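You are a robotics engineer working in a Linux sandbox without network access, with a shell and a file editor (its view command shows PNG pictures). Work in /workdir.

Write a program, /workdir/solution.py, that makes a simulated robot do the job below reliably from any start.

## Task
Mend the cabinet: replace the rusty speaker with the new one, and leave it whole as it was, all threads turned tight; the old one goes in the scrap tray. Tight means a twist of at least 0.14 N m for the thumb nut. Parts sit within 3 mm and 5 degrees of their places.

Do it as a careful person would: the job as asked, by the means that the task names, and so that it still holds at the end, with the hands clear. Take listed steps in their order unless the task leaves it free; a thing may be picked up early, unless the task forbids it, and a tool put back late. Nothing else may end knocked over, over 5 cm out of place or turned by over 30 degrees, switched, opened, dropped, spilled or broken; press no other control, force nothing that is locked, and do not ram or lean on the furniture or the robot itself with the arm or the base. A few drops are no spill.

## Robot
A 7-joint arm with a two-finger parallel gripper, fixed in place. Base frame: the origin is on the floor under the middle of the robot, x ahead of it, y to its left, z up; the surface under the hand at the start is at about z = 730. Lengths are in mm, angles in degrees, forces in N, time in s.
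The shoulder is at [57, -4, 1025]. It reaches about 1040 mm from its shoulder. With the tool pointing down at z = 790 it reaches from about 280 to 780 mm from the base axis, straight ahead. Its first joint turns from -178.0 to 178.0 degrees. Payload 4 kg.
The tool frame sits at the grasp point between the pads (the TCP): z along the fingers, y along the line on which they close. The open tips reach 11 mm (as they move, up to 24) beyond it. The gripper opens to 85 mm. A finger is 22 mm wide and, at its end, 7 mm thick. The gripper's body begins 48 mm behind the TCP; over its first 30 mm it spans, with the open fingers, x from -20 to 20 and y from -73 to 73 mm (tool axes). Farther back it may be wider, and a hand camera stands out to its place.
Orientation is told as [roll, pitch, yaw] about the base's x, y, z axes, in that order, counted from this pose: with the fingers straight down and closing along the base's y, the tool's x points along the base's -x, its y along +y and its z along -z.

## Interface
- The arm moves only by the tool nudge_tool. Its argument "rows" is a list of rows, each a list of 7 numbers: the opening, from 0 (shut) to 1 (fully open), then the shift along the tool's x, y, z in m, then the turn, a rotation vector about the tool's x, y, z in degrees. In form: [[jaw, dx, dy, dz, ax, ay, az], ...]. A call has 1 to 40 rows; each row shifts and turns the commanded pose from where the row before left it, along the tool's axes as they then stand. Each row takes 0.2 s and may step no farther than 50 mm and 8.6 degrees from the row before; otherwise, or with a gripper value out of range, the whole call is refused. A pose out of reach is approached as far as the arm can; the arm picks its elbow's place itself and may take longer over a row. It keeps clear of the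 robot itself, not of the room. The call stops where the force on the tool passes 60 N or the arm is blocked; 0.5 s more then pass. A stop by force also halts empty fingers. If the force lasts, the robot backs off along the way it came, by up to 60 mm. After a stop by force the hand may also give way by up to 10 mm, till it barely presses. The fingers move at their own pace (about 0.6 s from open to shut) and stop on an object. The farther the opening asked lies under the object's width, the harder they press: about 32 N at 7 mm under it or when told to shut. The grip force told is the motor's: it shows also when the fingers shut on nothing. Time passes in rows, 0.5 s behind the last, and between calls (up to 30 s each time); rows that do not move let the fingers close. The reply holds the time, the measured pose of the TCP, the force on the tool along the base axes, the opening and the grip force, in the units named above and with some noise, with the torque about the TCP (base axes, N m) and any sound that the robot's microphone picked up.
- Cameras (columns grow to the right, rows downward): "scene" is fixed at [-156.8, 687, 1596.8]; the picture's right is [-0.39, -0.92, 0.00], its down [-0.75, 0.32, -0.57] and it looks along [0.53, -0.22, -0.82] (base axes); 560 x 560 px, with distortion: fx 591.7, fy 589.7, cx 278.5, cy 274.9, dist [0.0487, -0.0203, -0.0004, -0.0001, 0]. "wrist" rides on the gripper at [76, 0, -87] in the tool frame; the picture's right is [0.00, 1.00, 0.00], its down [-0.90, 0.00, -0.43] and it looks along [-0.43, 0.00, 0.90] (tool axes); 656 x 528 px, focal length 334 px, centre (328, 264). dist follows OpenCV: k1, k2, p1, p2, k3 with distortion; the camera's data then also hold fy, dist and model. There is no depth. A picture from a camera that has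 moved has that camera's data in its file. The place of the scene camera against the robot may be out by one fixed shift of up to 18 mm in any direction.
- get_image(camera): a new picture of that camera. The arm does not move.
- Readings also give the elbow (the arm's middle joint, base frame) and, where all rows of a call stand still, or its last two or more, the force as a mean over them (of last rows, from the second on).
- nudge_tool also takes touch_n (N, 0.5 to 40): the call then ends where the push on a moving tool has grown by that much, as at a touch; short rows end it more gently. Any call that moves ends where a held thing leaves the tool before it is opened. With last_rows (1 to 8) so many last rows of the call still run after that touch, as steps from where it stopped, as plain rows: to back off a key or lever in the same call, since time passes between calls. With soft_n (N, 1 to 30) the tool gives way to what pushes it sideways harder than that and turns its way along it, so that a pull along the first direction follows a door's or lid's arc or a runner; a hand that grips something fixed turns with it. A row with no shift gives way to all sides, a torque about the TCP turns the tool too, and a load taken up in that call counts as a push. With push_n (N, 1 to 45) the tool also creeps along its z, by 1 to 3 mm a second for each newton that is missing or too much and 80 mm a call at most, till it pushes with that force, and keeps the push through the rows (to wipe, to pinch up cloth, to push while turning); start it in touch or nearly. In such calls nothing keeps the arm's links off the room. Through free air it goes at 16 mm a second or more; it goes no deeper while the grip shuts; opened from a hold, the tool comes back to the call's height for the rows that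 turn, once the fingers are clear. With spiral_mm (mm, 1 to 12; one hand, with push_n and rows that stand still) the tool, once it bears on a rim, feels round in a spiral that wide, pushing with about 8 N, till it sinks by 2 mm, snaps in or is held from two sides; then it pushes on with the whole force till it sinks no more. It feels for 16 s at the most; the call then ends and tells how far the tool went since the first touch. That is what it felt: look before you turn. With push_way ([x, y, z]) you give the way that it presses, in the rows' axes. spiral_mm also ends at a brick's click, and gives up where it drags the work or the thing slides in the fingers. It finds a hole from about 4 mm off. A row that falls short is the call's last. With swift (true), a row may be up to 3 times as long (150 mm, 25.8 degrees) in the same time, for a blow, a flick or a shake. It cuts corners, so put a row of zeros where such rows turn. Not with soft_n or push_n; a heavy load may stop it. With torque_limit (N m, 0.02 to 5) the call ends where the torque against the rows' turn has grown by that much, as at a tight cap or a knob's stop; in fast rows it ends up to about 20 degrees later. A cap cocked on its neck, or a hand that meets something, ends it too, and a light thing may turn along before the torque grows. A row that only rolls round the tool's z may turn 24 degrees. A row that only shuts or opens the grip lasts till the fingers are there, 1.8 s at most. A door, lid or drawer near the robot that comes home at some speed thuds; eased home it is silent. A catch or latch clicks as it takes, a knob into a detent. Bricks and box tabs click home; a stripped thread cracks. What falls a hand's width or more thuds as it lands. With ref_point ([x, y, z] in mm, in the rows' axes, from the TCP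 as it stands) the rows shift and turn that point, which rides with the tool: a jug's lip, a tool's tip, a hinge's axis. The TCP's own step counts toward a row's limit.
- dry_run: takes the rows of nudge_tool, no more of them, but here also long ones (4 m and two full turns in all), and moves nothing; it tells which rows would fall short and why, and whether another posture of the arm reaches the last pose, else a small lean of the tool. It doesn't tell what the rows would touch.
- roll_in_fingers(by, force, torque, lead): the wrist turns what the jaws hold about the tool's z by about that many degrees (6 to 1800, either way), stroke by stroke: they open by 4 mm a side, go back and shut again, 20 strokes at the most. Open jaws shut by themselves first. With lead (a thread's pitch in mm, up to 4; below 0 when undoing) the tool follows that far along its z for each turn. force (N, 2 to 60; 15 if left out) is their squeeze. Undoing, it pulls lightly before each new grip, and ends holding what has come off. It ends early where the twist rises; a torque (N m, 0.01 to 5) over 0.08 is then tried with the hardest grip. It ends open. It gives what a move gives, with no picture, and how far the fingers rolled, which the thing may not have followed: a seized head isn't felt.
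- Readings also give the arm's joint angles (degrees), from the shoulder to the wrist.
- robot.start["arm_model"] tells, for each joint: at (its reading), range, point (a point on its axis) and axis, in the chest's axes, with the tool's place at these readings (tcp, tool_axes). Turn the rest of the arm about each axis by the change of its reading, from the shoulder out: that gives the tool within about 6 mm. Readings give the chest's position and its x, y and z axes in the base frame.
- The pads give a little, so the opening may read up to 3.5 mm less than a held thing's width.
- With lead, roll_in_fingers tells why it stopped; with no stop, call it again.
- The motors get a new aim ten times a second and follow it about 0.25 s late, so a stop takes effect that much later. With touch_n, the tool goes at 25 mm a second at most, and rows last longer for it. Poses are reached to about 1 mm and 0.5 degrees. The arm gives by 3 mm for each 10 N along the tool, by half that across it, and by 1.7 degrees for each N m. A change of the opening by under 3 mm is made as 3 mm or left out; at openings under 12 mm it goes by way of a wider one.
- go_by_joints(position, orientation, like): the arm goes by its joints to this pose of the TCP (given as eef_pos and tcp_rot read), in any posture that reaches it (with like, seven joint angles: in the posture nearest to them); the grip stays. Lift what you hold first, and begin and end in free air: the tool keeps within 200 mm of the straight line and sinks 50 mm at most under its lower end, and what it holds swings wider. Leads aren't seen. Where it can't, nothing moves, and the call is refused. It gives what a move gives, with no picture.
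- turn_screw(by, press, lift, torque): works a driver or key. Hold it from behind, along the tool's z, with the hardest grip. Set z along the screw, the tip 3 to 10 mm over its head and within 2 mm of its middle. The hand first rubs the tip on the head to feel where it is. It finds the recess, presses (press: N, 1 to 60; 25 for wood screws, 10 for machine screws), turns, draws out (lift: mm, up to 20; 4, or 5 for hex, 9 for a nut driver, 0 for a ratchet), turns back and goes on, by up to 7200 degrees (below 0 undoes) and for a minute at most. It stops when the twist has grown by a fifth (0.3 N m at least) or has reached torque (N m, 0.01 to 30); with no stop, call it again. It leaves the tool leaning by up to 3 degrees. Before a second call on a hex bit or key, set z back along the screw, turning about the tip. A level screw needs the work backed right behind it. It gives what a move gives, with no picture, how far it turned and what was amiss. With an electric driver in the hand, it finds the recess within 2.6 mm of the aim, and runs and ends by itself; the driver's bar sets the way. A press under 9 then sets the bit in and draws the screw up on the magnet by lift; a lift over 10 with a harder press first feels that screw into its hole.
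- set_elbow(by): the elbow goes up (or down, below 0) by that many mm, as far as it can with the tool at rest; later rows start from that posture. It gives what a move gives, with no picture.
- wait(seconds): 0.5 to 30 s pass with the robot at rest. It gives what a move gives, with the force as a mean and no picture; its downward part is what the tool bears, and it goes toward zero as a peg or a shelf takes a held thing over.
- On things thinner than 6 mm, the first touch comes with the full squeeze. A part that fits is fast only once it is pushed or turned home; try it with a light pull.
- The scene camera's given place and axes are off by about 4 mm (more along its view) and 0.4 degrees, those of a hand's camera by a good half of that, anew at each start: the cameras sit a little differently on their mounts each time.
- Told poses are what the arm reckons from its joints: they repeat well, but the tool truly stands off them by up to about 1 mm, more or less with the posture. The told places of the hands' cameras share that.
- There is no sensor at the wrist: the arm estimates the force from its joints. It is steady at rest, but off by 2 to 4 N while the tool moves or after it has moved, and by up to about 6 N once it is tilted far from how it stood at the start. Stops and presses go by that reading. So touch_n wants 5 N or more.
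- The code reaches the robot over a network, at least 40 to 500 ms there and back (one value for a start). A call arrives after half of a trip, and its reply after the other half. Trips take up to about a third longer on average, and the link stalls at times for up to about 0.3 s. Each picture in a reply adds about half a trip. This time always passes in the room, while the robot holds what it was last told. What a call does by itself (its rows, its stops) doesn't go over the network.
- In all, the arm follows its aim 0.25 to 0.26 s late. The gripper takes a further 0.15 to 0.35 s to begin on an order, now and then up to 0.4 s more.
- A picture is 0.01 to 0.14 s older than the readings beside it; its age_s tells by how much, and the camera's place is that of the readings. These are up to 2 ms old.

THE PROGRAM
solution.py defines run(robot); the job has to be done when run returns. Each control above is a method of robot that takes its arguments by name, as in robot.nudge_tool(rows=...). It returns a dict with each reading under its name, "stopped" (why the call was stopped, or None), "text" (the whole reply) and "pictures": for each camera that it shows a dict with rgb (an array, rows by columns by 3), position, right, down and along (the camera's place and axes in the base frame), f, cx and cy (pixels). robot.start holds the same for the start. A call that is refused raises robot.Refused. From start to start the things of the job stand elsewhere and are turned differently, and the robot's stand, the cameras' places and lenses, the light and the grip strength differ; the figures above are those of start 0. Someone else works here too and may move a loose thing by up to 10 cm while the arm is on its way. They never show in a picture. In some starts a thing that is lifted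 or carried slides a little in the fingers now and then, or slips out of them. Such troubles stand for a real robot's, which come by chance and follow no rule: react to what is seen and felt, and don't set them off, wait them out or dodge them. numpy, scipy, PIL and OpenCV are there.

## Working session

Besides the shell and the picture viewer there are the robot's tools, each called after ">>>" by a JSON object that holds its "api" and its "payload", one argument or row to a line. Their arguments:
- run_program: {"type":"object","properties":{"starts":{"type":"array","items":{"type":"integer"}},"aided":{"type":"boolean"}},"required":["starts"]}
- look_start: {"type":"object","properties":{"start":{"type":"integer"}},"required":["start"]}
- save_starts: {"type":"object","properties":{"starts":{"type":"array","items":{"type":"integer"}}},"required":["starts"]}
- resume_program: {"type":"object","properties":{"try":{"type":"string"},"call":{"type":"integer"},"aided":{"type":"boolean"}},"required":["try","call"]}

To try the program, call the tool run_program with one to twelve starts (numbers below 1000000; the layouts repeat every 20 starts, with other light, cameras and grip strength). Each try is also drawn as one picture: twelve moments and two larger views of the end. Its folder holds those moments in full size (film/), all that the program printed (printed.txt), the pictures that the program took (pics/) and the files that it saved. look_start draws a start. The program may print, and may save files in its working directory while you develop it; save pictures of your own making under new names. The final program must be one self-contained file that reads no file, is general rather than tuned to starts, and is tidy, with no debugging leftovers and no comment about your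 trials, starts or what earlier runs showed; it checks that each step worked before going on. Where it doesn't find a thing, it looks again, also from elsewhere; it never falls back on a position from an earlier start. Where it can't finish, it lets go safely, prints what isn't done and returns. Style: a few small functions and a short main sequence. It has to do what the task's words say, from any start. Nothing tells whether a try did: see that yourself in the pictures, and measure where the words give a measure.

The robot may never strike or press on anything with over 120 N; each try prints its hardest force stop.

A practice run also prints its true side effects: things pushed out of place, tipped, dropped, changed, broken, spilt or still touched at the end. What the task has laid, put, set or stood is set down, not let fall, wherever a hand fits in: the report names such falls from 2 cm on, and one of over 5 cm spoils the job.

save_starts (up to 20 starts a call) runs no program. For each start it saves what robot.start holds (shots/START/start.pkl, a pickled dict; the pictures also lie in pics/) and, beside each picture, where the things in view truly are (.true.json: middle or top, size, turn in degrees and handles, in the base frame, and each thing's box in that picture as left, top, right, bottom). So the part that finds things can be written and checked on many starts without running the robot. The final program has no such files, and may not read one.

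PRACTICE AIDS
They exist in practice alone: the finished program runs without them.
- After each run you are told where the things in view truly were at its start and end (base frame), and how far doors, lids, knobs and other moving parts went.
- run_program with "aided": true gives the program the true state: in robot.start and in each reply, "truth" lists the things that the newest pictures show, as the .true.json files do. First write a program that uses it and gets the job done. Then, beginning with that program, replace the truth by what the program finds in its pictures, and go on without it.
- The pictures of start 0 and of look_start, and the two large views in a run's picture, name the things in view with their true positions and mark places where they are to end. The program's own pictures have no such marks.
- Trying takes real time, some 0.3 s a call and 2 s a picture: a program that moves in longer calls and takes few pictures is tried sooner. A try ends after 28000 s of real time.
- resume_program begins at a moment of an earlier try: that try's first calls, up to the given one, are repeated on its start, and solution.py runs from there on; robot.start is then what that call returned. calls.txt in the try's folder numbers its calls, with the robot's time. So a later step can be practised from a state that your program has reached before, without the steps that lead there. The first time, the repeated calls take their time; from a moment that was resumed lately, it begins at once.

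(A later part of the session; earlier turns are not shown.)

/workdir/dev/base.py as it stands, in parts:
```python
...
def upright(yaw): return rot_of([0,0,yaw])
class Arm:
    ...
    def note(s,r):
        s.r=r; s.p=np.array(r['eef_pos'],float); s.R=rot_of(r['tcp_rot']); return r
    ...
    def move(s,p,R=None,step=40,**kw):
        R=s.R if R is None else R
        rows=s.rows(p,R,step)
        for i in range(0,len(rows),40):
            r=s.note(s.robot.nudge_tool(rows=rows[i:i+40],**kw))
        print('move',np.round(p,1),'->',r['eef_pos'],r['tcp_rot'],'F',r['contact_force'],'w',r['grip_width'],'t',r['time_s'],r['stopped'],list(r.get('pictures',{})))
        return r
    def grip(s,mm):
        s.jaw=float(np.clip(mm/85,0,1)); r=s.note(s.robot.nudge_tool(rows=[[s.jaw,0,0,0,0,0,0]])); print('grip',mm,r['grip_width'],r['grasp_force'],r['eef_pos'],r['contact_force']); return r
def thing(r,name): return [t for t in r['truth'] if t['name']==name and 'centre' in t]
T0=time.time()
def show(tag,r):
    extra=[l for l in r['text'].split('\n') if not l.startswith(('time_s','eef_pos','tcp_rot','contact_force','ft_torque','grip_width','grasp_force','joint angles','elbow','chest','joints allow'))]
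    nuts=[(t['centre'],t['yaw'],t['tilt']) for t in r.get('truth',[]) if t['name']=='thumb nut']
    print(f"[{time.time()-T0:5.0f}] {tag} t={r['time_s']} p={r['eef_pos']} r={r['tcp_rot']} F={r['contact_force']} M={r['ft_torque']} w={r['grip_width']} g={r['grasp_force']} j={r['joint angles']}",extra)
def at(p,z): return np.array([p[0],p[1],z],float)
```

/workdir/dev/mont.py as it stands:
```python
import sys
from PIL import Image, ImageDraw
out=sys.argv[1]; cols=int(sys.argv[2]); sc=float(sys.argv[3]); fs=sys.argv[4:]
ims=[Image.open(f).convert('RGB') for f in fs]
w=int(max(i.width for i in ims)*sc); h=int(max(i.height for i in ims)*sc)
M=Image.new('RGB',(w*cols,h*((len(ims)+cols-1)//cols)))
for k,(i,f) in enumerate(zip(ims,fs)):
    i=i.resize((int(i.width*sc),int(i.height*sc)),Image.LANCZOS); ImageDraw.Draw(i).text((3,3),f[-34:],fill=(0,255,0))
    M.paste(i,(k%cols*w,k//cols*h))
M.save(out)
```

>>> {"api": "run_program", "payload": {
  "starts": [0],
  "aided": true
}}

```text
start 0: the program ran to its end; ended at 134 s after 47 calls; force stops 0; side effects: cab nut is still touched; picture: runs/005_start0/film.png
truly, at the start (base frame, mm): new speaker middle [122.0, 547.0, 768.0], turned 49.0 degrees; thumb nut middle [293.0, 448.0, 768.0], turned -45.0 degrees; thumb nut middle [378.0, 533.0, 768.0], turned -45.0 degrees; thumb nut middle [378.0, 363.0, 768.0], turned -45.0 degrees; thumb nut middle [462.0, 448.0, 768.0], turned -45.0 degrees; rusty speaker middle [378.0, 448.0, 784.0], turned -45.0 degrees; scrap tray top [556.0, 263.0, 743.0], turned 135.0 degrees; scrap tray middle [556.0, 263.0, 751.0], turned -45.0 degrees
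truly, at the end (base frame, mm): new speaker middle [123.0, 547.0, 768.0], turned 49.0 degrees; thumb nut middle [292.0, 448.0, 808.0], turned 27.0 degrees; thumb nut middle [378.0, 533.0, 768.0], turned -45.0 degrees; thumb nut middle [378.0, 363.0, 768.0], turned -45.0 degrees; thumb nut middle [463.0, 448.0, 768.0], turned -45.0 degrees; rusty speaker middle [378.0, 448.0, 784.0], turned -45.0 degrees; grey job board middle [349.0, 420.0, 734.0], turned -45.0 degrees; speaker cabinet front middle [378.0, 448.0, 759.0], turned -45.0 degrees; scrap tray middle [556.0, 263.0, 751.0], turned -45.0 degrees; leaflet middle [637.0, 688.0, 863.0], turned -60.0 degrees
 -0.1, 24.5] F=[-0.2, 0.3, -2.8] M=[0.22, 0.32, -0.23] w=21.2 g=25.2 j=[32.2, 57.9, -55.9, 91.9, 53.7, 60.5, 100.3] ['mean force: [-0.22, 0.65, -2.64]']
[  116] stroke t=75.2 p=[292.7, 448.5, 794.0] r=[0.0, 0.4, 24.6] F=[-1.4, -0.7, 2.2] M=[-0.04, 0.11, -0.14] w=22.0 g=24.8 j=[31.0, 59.6, -59.1, 91.4, 55.9, 62.9, 99.3] []
[  120] pull t=76.4 p=[292.7, 448.5, 794.1] r=[0.0, 0.4, 24.3] F=[-1.7, 1.6, -4.2] M=[0.02, 0.18, -0.1] w=22.0 g=24.9 j=[31.0, 59.6, -58.9, 91.4, 55.7, 62.8, 99.1] ['mean force: [-1.45, 1.41, -3.73]']
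[  136] stroke t=86.5 p=[292.8, 448.6, 794.2] r=[-0.1, 0.0, 24.5] F=[-1.6, -0.8, 2.8] M=[0.46, 0.09, -0.18] w=21.6 g=24.3 j=[32.8, 57.0, -54.3, 91.8, 52.2, 59.7, 101.5] []
[  140] pull t=87.7 p=[292.9, 448.6, 794.2] r=[0.0, 0.1, 24.4] F=[-1.6, 1.6, -3.0] M=[0.48, 0.06, -0.19] w=21.6 g=24.1 j=[32.8, 57.0, -54.4, 91.7, 52.1, 59.7, 101.5] ['mean force: [-1.63, 1.35, -2.89]']
[  158] stroke t=97.7 p=[292.8, 448.4, 794.5] r=[0.0, -0.2, 24.4] F=[-2.5, 0.2, 1.7] M=[0.19, 0.17, -0.1] w=21.6 g=24.4 j=[31.7, 58.5, -57.3, 91.8, 54.9, 61.6, 99.5] []
[  162] pull t=98.8 p=[292.8, 448.4, 794.5] r=[0.0, -0.1, 24.4] F=[-2.0, 1.6, -2.4] M=[0.2, 0.16, -0.13] w=21.6 g=25.0 j=[31.6, 58.5, -57.4, 91.8, 54.8, 61.6, 99.6] ['mean force: [-2.0, 1.47, -2.15]']
[  184] stroke t=108.8 p=[293.0, 448.5, 795.7] r=[0.0, 0.0, 24.3] F=[0.9, -1.9, 3.6] M=[0.16, 0.15, -0.11] w=22.0 g=24.7 j=[30.6, 60.1, -60.3, 91.6, 57.2, 63.7, 98.1] []
[  187] pull t=110.0 p=[293.0, 448.5, 795.7] r=[0.0, 0.0, 24.1] F=[1.9, -0.4, -3.6] M=[0.26, 0.19, -0.13] w=22.0 g=24.9 j=[30.6, 60.0, -60.3, 91.6, 57.1, 63.7, 98.0] ['mean force: [1.87, -0.16, -2.9]']
[  205] stroke t=120.0 p=[293.2, 448.3, 796.1] r=[0.2, 0.1, 24.4] F=[-1.9, -1.8, 0.5] M=[0.23, -0.04, -0.03] w=21.2 g=25.0 j=[29.8, 60.9, -62.0, 91.7, 58.3, 64.6, 97.6] []
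[  208] pull t=121.2 p=[293.6, 448.2, 797.9] r=[0.2, 0.1, 24.1] F=[-0.2, -1.4, 0.1] M=[0.32, -0.04, -0.12] w=21.2 g=25.3 j=[29.8, 60.7, -61.9, 91.6, 58.0, 64.7, 97.5] ['mean force: [-0.35, -1.39, 0.01]']
[  225] stroke t=131.2 p=[293.7, 448.4, 795.9] r=[0.1, 0.1, 24.0] F=[-0.1, -0.7, 1.7] M=[0.43, 0.06, 0.02] w=22.0 g=25.3 j=[29.5, 61.8, -63.2, 91.5, 59.4, 65.8, 96.6] []
[  229] pull t=132.4 p=[293.2, 448.3, 799.1] r=[0.0, 0.2, 23.8] F=[0.0, -1.2, 1.4] M=[0.35, -0.01, -0.08] w=22.0 g=25.2 j=[29.5, 61.4, -63.3, 91.3, 59.0, 66.1, 96.6] ['mean force: [-0.03, -1.11, 1.31]']
move [292.8 448.3 830. ] -> [292.4, 448.0, 830.7] [0.1, 0.1, 24.1] F [1.1, -1.5, 0.4] w 22.0 t 133.4 None []
```

```bash
cd /workdir; D=$(ls -d runs/*_start0 | tail -1); cat $D/printed.txt | cut -c1-330
```

```text
move [292.8 448.3 900. ] -> [292.8, 448.3, 899.0] [0.0, -0.4, -120.3] F [1.5, -2.7, 1.6] w 85.3 t 3.8 None []
grip 32 32.4 0.1 [292.7, 448.3, 899.3] [-0.2, -2.1, 0.8]
[    5] joints t=7.6 p=[292.7, 448.5, 900.4] r=[-0.2, 0.1, -119.9] F=[0.3, -0.2, 0.2] M=[0.16, 0.08, -0.18] w=32.4 g=0.1 j=[61.7, 34.2, -0.9, 87.1, 0.3, 58.7, -2.5] []
move [292.8 448.3 830. ] -> [293.2, 447.6, 829.6] [0.3, -0.2, -119.8] F [2.2, -1.3, 1.7] w 32.4 t 8.6 None []
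[    7] x0 t=9.3 p=[293.0, 447.1, 829.4] r=[0.3, -0.2, -119.9] F=[2.4, -0.7, 1.4] M=[0.38, 0.25, -0.11] w=32.4 g=0.0 j=[62.0, 40.0, -0.8, 91.6, 1.1, 48.6, -3.2] ['mean force: [2.33, -0.79, 1.31]']
[    7] x0 t=10.1 p=[293.0, 447.2, 829.5] r=[0.3, -0.2, -119.9] F=[2.3, -0.8, 1.3] M=[0.39, 0.25, -0.12] w=32.4 g=0.0 j=[62.0, 40.0, -0.8, 91.6, 1.1, 48.6, -3.2] ['mean force: [2.34, -0.78, 1.33]']
[    8] x0.3 t=10.8 p=[293.4, 448.1, 829.5] r=[0.3, -0.2, -119.9] F=[1.6, -0.7, 1.0] M=[0.33, 0.1, -0.28] w=32.4 g=0.1 j=[62.0, 40.1, -0.8, 91.4, 1.1, 48.7, -3.2] []
[    9] x0.3 t=11.6 p=[293.4, 448.1, 829.4] r=[0.3, -0.2, -119.9] F=[1.6, -0.8, 1.2] M=[0.33, 0.11, -0.28] w=32.4 g=0.1 j=[62.0, 40.1, -0.8, 91.4, 1.1, 48.7, -3.2] []
[    9] x0.3 t=12.4 p=[293.4, 448.1, 829.5] r=[0.3, -0.2, -119.9] F=[1.6, -0.8, 1.0] M=[0.34, 0.1, -0.28] w=32.4 g=0.1 j=[62.0, 40.1, -0.8, 91.4, 1.1, 48.7, -3.2] []
[   10] x0.3 t=13.2 p=[293.7, 449.1, 829.4] r=[0.3, -0.2, -119.9] F=[2.0, -0.6, 1.2] M=[0.35, 0.26, -0.1] w=32.4 g=0.0 j=[62.0, 40.2, -0.8, 91.2, 1.1, 48.9, -3.2] []
[   10] x-0.3 t=13.9 p=[293.7, 449.1, 829.3] r=[0.3, -0.2, -119.9] F=[1.9, -0.6, 1.1] M=[0.35, 0.24, -0.1] w=32.4 g=0.0 j=[62.0, 40.2, -0.8, 91.2, 1.1, 48.9, -3.2] []
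[   11] x-0.3 t=14.7 p=[293.2, 448.3, 829.3] r=[0.3, -0.2, -119.9] F=[1.8, -0.9, 0.5] M=[0.26, 0.46, 0.06] w=32.4 g=0.0 j=[62.0, 40.1, -0.8, 91.4, 1.1, 48.7, -3.2] []
[   11] x-0.3 t=15.5 p=[293.2, 448.3, 829.4] r=[0.3, -0.2, -119.9] F=[1.7, -0.9, 0.5] M=[0.27, 0.45, 0.06] w=32.4 g=0.1 j=[62.0, 40.1, -0.8, 91.4, 1.1, 48.7, -3.2] []
[   12] x-0.3 t=16.2 p=[293.2, 448.3, 829.4] r=[0.3, -0.2, -119.9] F=[1.8, -0.9, 0.6] M=[0.26, 0.46, 0.06] w=32.4 g=0.0 j=[62.0, 40.1, -0.8, 91.4, 1.1, 48.7, -3.2] []
[   13] x1 t=17.0 p=[293.8, 449.2, 829.5] r=[0.3, -0.1, -119.9] F=[1.7, -0.7, 1.2] M=[0.42, 0.38, -0.1] w=32.4 g=0.0 j=[62.0, 40.1, -0.8, 91.2, 1.1, 48.9, -3.2] []
[   14] x-1 t=17.8 p=[293.3, 447.7, 829.3] r=[0.3, -0.2, -119.9] F=[2.3, -0.6, 0.9] M=[0.29, 0.29, -0.52] w=32.4 g=0.0 j=[62.0, 40.0, -0.9, 91.5, 1.1, 48.7, -3.2] []
[   14] z0.5 t=18.5 p=[293.2, 447.7, 829.4] r=[0.3, -0.2, -119.9] F=[2.3, -0.7, 0.8] M=[0.29, 0.29, -0.53] w=32.4 g=0.1 j=[62.0, 40.0, -0.9, 91.5, 1.1, 48.7, -3.2] []
[   15] z0.5 t=19.3 p=[293.2, 447.7, 828.1] r=[0.3, -0.2, -119.9] F=[2.1, -0.3, 1.5] M=[0.3, 0.06, -0.4] w=32.4 g=0.1 j=[62.0, 40.1, -0.9, 91.5, 1.1, 48.5, -3.2] []
[   15] z-0.5 t=20.1 p=[292.9, 447.8, 829.4] r=[0.3, -0.2, -119.9] F=[1.7, -0.3, 1.5] M=[0.24, 0.15, -0.16] w=32.4 g=0.1 j=[62.0, 40.0, -0.9, 91.5, 1.1, 48.7, -3.3] []
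[   16] z-0.5 t=20.8 p=[292.9, 447.8, 829.4] r=[0.3, -0.2, -119.9] F=[1.7, -0.3, 1.4] M=[0.23, 0.16, -0.15] w=32.4 g=0.0 j=[62.0, 40.0, -0.9, 91.5, 1.1, 48.7, -3.3] []
[   18] roll t=23.4 p=[293.0, 448.6, 830.5] r=[-0.2, 0.0, 95.9] F=[0.5, 0.4, 1.3] M=[0.15, -0.04, -0.21] w=32.4 g=0.0 j=[97.1, 53.6, 63.0, 93.3, -51.4, 66.3, -105.3] []
row 1 steps farther than a row can; nothing moved
[   21] roll t=28.6 p=[292.5, 448.2, 829.8] r=[-0.2, 0.0, 24.0] F=[1.4, -1.6, 0.9] M=[0.53, 0.24, -0.2] w=32.4 g=0.1 j=[28.1, 61.4, -69.4, 90.0, 59.9, 72.2, 96.0] []
[   25] roll+dz t=33.3 p=[292.2, 447.9, 828.0] r=[-0.3, 0.2, 96.1] F=[1.6, -0.7, 2.2] M=[0.35, 0.38, -0.2] w=32.4 g=0.1 j=[97.2, 53.7, 62.7, 93.4, -51.3, 65.9, -105.3] []
move [292.8 448.3 791. ] -> [293.1, 448.3, 791.3] [0.2, 0.0, 95.7] F [0.8, -2.6, 2.0] w 32.4 t 35.4 None []
move [292.8 448.3 791. ] -> [292.9, 448.6, 791.7] [0.2, 0.0, 96.2] F [0.7, -2.8, 2.2] w 32.4 t 37.0 None []
[   43] stroke t=41.9 p=[292.2, 448.3, 792.4] r=[-0.1, -0.2, 24.4] F=[-0.3, -3.4, 2.0] M=[0.3, 0.44, -0.19] w=21.6 g=25.0 j=[30.2, 61.3, -61.8, 91.9, 59.1, 64.5, 96.7] []
[   47] pull t=43.1 p=[292.2, 448.3, 792.4] r=[0.0, -0.1, 24.3] F=[0.1, -1.6, -3.5] M=[0.33, 0.43, -0.22] w=21.6 g=24.5 j=[30.1, 61.3, -61.8, 91.9, 59.0, 64.6, 96.8] ['mean force: [0.2, -1.66, -3.38]']
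[   68] stroke t=52.9 p=[292.9, 448.6, 793.0] r=[0.0, 0.0, 24.4] F=[-0.5, -1.3, 3.4] M=[0.08, 0.02, -0.06] w=22.0 g=27.7 j=[31.1, 59.5, -58.7, 91.7, 56.2, 62.5, 98.8] []
[   72] pull t=54.1 p=[293.0, 448.6, 793.0] r=[0.0, 0.1, 24.2] F=[0.8, 1.2, -4.6] M=[0.11, 0.06, -0.06] w=22.0 g=27.9 j=[31.1, 59.5, -58.7, 91.7, 56.0, 62.4, 98.8] ['mean force: [0.71, 1.19, -3.51]']
[   93] stroke t=64.2 p=[292.2, 448.4, 793.1] r=[-0.1, -0.2, 24.5] F=[-0.8, -1.1, 2.8] M=[0.15, 0.33, -0.26] w=21.2 g=25.0 j=[32.3, 57.8, -55.8, 92.0, 53.8, 60.5, 100.2] []
[   98] pull t=65.4 p=[292.3, 448.4, 793.1] r=[0.0, -0.1, 24.5] F=[-0.2, 0.3, -2.8] M=[0.22, 0.32, -0.23] w=21.2 g=25.2 j=[32.2, 57.9, -55.9, 91.9, 53.7, 60.5, 100.3] ['mean force: [-0.22, 0.65, -2.64]']
[  116] stroke t=75.2 p=[292.7, 448.5, 794.0] r=[0.0, 0.4, 24.6] F=[-1.4, -0.7, 2.2] M=[-0.04, 0.11, -0.14] w=22.0 g=24.8 j=[31.0, 59.6, -59.1, 91.4, 55.9, 62.9, 99.3] []
[  120] pull t=76.4 p=[292.7, 448.5, 794.1] r=[0.0, 0.4, 24.3] F=[-1.7, 1.6, -4.2] M=[0.02, 0.18, -0.1] w=22.0 g=24.9 j=[31.0, 59.6, -58.9, 91.4, 55.7, 62.8, 99.1] ['mean force: [-1.45, 1.41, -3.73]']
[  136] stroke t=86.5 p=[292.8, 448.6, 794.2] r=[-0.1, 0.0, 24.5] F=[-1.6, -0.8, 2.8] M=[0.46, 0.09, -0.18] w=21.6 g=24.3 j=[32.8, 57.0, -54.3, 91.8, 52.2, 59.7, 101.5] []
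[  140] pull t=87.7 p=[292.9, 448.6, 794.2] r=[0.0, 0.1, 24.4] F=[-1.6, 1.6, -3.0] M=[0.48, 0.06, -0.19] w=21.6 g=24.1 j=[32.8, 57.0, -54.4, 91.7, 52.1, 59.7, 101.5] ['mean force: [-1.63, 1.35, -2.89]']
[  158] stroke t=97.7 p=[292.8, 448.4, 794.5] r=[0.0, -0.2, 24.4] F=[-2.5, 0.2, 1.7] M=[0.19, 0.17, -0.1] w=21.6 g=24.4 j=[31.7, 58.5, -57.3, 91.8, 54.9, 61.6, 99.5] []
[  162] pull t=98.8 p=[292.8, 448.4, 794.5] r=[0.0, -0.1, 24.4] F=[-2.0, 1.6, -2.4] M=[0.2, 0.16, -0.13] w=21.6 g=25.0 j=[31.6, 58.5, -57.4, 91.8, 54.8, 61.6, 99.6] ['mean force: [-2.0, 1.47, -2.15]']
[  184] stroke t=108.8 p=[293.0, 448.5, 795.7] r=[0.0, 0.0, 24.3] F=[0.9, -1.9, 3.6] M=[0.16, 0.15, -0.11] w=22.0 g=24.7 j=[30.6, 60.1, -60.3, 91.6, 57.2, 63.7, 98.1] []
[  187] pull t=110.0 p=[293.0, 448.5, 795.7] r=[0.0, 0.0, 24.1] F=[1.9, -0.4, -3.6] M=[0.26, 0.19, -0.13] w=22.0 g=24.9 j=[30.6, 60.0, -60.3, 91.6, 57.1, 63.7, 98.0] ['mean force: [1.87, -0.16, -2.9]']
[  205] stroke t=120.0 p=[293.2, 448.3, 796.1] r=[0.2, 0.1, 24.4] F=[-1.9, -1.8, 0.5] M=[0.23, -0.04, -0.03] w=21.2 g=25.0 j=[29.8, 60.9, -62.0, 91.7, 58.3, 64.6, 97.6] []
[  208] pull t=121.2 p=[293.6, 448.2, 797.9] r=[0.2, 0.1, 24.1] F=[-0.2, -1.4, 0.1] M=[0.32, -0.04, -0.12] w=21.2 g=25.3 j=[29.8, 60.7, -61.9, 91.6, 58.0, 64.7, 97.5] ['mean force: [-0.35, -1.39, 0.01]']
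[  225] stroke t=131.2 p=[293.7, 448.4, 795.9] r=[0.1, 0.1, 24.0] F=[-0.1, -0.7, 1.7] M=[0.43, 0.06, 0.02] w=22.0 g=25.3 j=[29.5, 61.8, -63.2, 91.5, 59.4, 65.8, 96.6] []
[  229] pull t=132.4 p=[293.2, 448.3, 799.1] r=[0.0, 0.2, 23.8] F=[0.0, -1.2, 1.4] M=[0.35, -0.01, -0.08] w=22.0 g=25.2 j=[29.5, 61.4, -63.3, 91.3, 59.0, 66.1, 96.6] ['mean force: [-0.03, -1.11, 1.31]']
move [292.8 448.3 830. ] -> [292.4, 448.0, 830.7] [0.1, 0.1, 24.1] F [1.1, -1.5, 0.4] w 22.0 t 133.4 None []
```

```bash
cd /workdir; python3 -c "
import pickle,json,numpy as np
for i in range(20):
    d=pickle.load(open(f'shots/{i}/start.pkl','rb'))
    t=json.load(open(f'shots/{i}/pics/000_scene.true.json'))['things']
    c=[x for x in t if x['name']=='rusty speaker'][0]['centre']; n=[x for x in t if x['name']=='new speaker'][0]['centre']
    s=d['pictures']['scene']; p=s['position']+s['along']*(760-s['position'][2])/s['along'][2]
    dn=np.array(n[:2])-c[:2]; dp=p[:2]-c[:2]
    uv=lambda d:np.round([(d[0]+d[1])/2**.5,(d[1]-d[0])/2**.5])
    print(i,'aim-cab',uv(dp),'new-cab',uv(dn),'reach new',round(np.hypot(n[0]-60,n[1])),'j1 axis',d['arm_model']['point'][:2], [x['name'] for x in json.load(open(f'shots/{i}/pics/000_wrist.true.json'))['things'] if x['name']=='leaflet'])
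"; python3 dev/mont.py pics/a.png 5 0.5 $(for i in $(seq 0 19); do echo shots/$i/pics/000_wrist.png; done)
```

```text
0 aim-cab [8. 6.] new-cab [-111.  251.] reach new 551 j1 axis [[60.0, 0.0, -128.4], [56.8, -4.3, 0.0]] []
1 aim-cab [-79.  93.] new-cab [-122.  227.] reach new 498 j1 axis [[60.0, 0.0, -128.4], [63.8, -3.8, 0.0]] []
2 aim-cab [-13.   9.] new-cab [ 12. 299.] reach new 626 j1 axis [[60.0, 0.0, -128.4], [65.1, -1.6, 0.0]] []
3 aim-cab [-59.   8.] new-cab [-107.  248.] reach new 634 j1 axis [[60.0, 0.0, -128.4], [65.1, -1.7, 0.0]] []
4 aim-cab [-18.  -3.] new-cab [ 18. 339.] reach new 672 j1 axis [[60.0, 0.0, -128.4], [57.5, -4.8, 0.0]] []
5 aim-cab [  91. -163.] new-cab [ 28. 217.] reach new 718 j1 axis [[60.0, 0.0, -128.4], [63.1, -4.4, 0.0]] []
6 aim-cab [-73. -25.] new-cab [-86. 264.] reach new 546 j1 axis [[60.0, 0.0, -128.4], [56.9, -4.4, 0.0]] []
7 aim-cab [-33.  15.] new-cab [-91. 261.] reach new 543 j1 axis [[60.0, 0.0, -128.4], [58.7, -5.2, 0.0]] []
8 aim-cab [  7. -61.] new-cab [-83. 279.] reach new 577 j1 axis [[60.0, 0.0, -128.4], [64.3, 3.2, 0.0]] []
9 aim-cab [  4. -45.] new-cab [-35. 225.] reach new 551 j1 axis [[60.0, 0.0, -128.4], [65.2, -1.3, 0.0]] []
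10 aim-cab [ -5. -15.] new-cab [-23. 223.] reach new 592 j1 axis [[60.0, 0.0, -128.4], [64.9, -2.3, 0.0]] []
11 aim-cab [-1. 56.] new-cab [ 14. 280.] reach new 711 j1 axis [[60.0, 0.0, -128.4], [64.4, -3.0, 0.0]] []
12 aim-cab [ 41. 122.] new-cab [-41. 242.] reach new 581 j1 axis [[60.0, 0.0, -128.4], [65.4, -0.4, 0.0]] []
13 aim-cab [-67.  67.] new-cab [-83. 273.] reach new 487 j1 axis [[60.0, 0.0, -128.4], [64.8, -2.4, 0.0]] []
14 aim-cab [-31.  12.] new-cab [-106.  242.] reach new 584 j1 axis [[60.0, 0.0, -128.4], [65.1, -1.6, 0.0]] []
15 aim-cab [13. 31.] new-cab [ 20. 297.] reach new 699 j1 axis [[60.0, 0.0, -128.4], [59.9, -5.4, 0.0]] []
16 aim-cab [-54.  75.] new-cab [-53. 241.] reach new 542 j1 axis [[60.0, 0.0, -128.4], [63.1, -4.4, 0.0]] []
17 aim-cab [ 8. 55.] new-cab [  7. 308.] reach new 762 j1 axis [[60.0, 0.0, -128.4], [57.2, -4.6, 0.0]] []
18 aim-cab [-22.  45.] new-cab [ 18. 298.] reach new 702 j1 axis [[60.0, 0.0, -128.4], [58.2, -5.1, 0.0]] []
19 aim-cab [160. 427.] new-cab [-92. 280.] reach new 483 j1 axis [[60.0, 0.0, -128.4], [65.3, -0.6, 0.0]] []
```

View /workdir/pics/a.png

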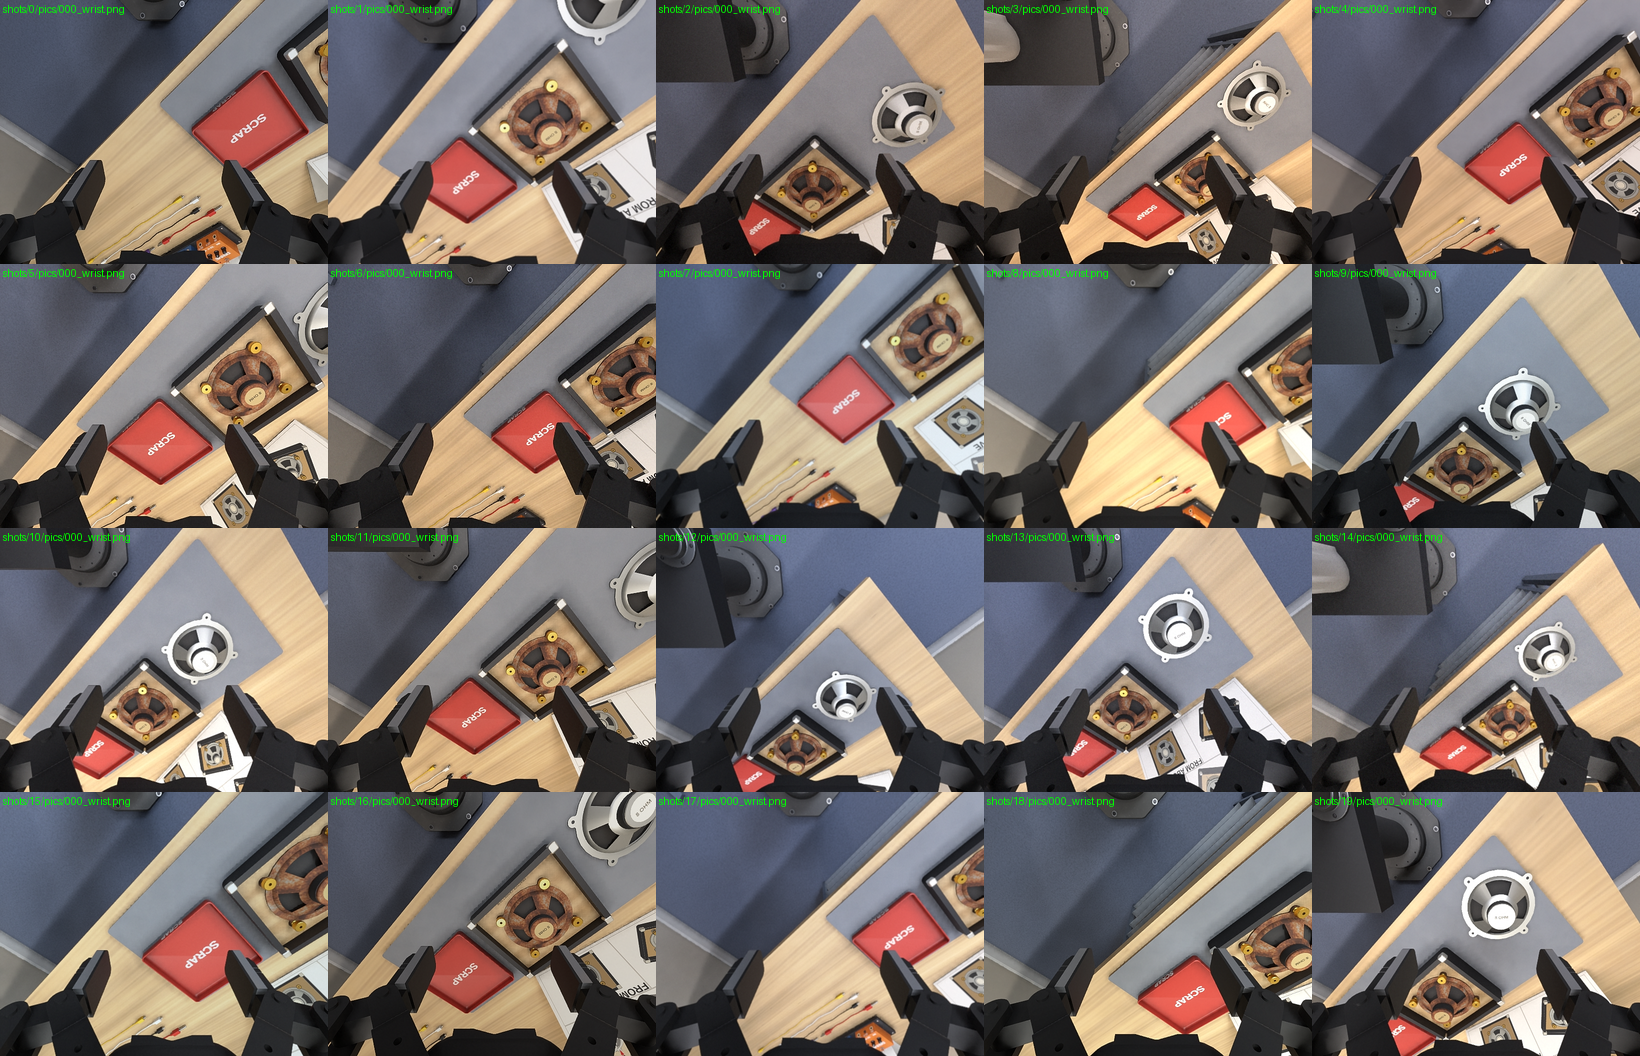

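```bash
cd /workdir; cat dev/base.py > solution.py; cat >> solution.py <<'EOF'
def run(robot):
    a=Arm(robot); T=robot.start; log=[]
    c=np.array(thing(T,'rusty speaker')[0]['centre']); n=np.array(thing(T,'new speaker')[0]['centre'])
    u=np.array([1,1,0])/2**.5; v=np.array([-1,1,0])/2**.5; S=np.array([60.,0,0])
    def lim(p,z):
        d=at(p,0)-S; m=np.sqrt(722**2-(z+310-1025)**2); return at(S+d*min(1,m/np.linalg.norm(d)),z)
    def pic(tag,cam='wrist'):
        r=robot.get_image(camera=cam); log.append(dict(tag=tag,pic=r['pictures'][cam],truth=r['truth'],p=a.p,R=a.R,w=a.r['grip_width'],j=a.r['joint angles']))
    def to(p,z,yaw): a.move(lim(p,z),upright(yaw))
    p=lim(c+40*v,1060); az=np.degrees(np.arctan2(p[1],p[0]-60))
    show('joints',a.note(robot.go_by_joints(position=list(p),orientation=[0,0,az-180],like=[az,30,0,60,0,90,0])))
    pic('survey'); pic('survey_scene','scene')
    to(c,900,-135); pic('cab')
    to(c,900,-45); pic('cab')
    to(c,900,-135); to(c,900,-225); pic('cab')
    to(c,900,-135)
    a.grip(32)
    to(c+60*u+60*v,850,-135);to(c+60*u+60*v,825,-135); pic('nut')
    to(c+60*u+60*v,850,-135); a.grip(85)
    to(c-257*v,900,-135); pic('tray')
    to(n,900,-135); pic('new')
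    to(n,850,-100); pic('new')
    pickle.dump(log,open('log.pkl','wb'))
    print('elapsed',time.time()-T0)
EOF
```

```text
(no output)
```

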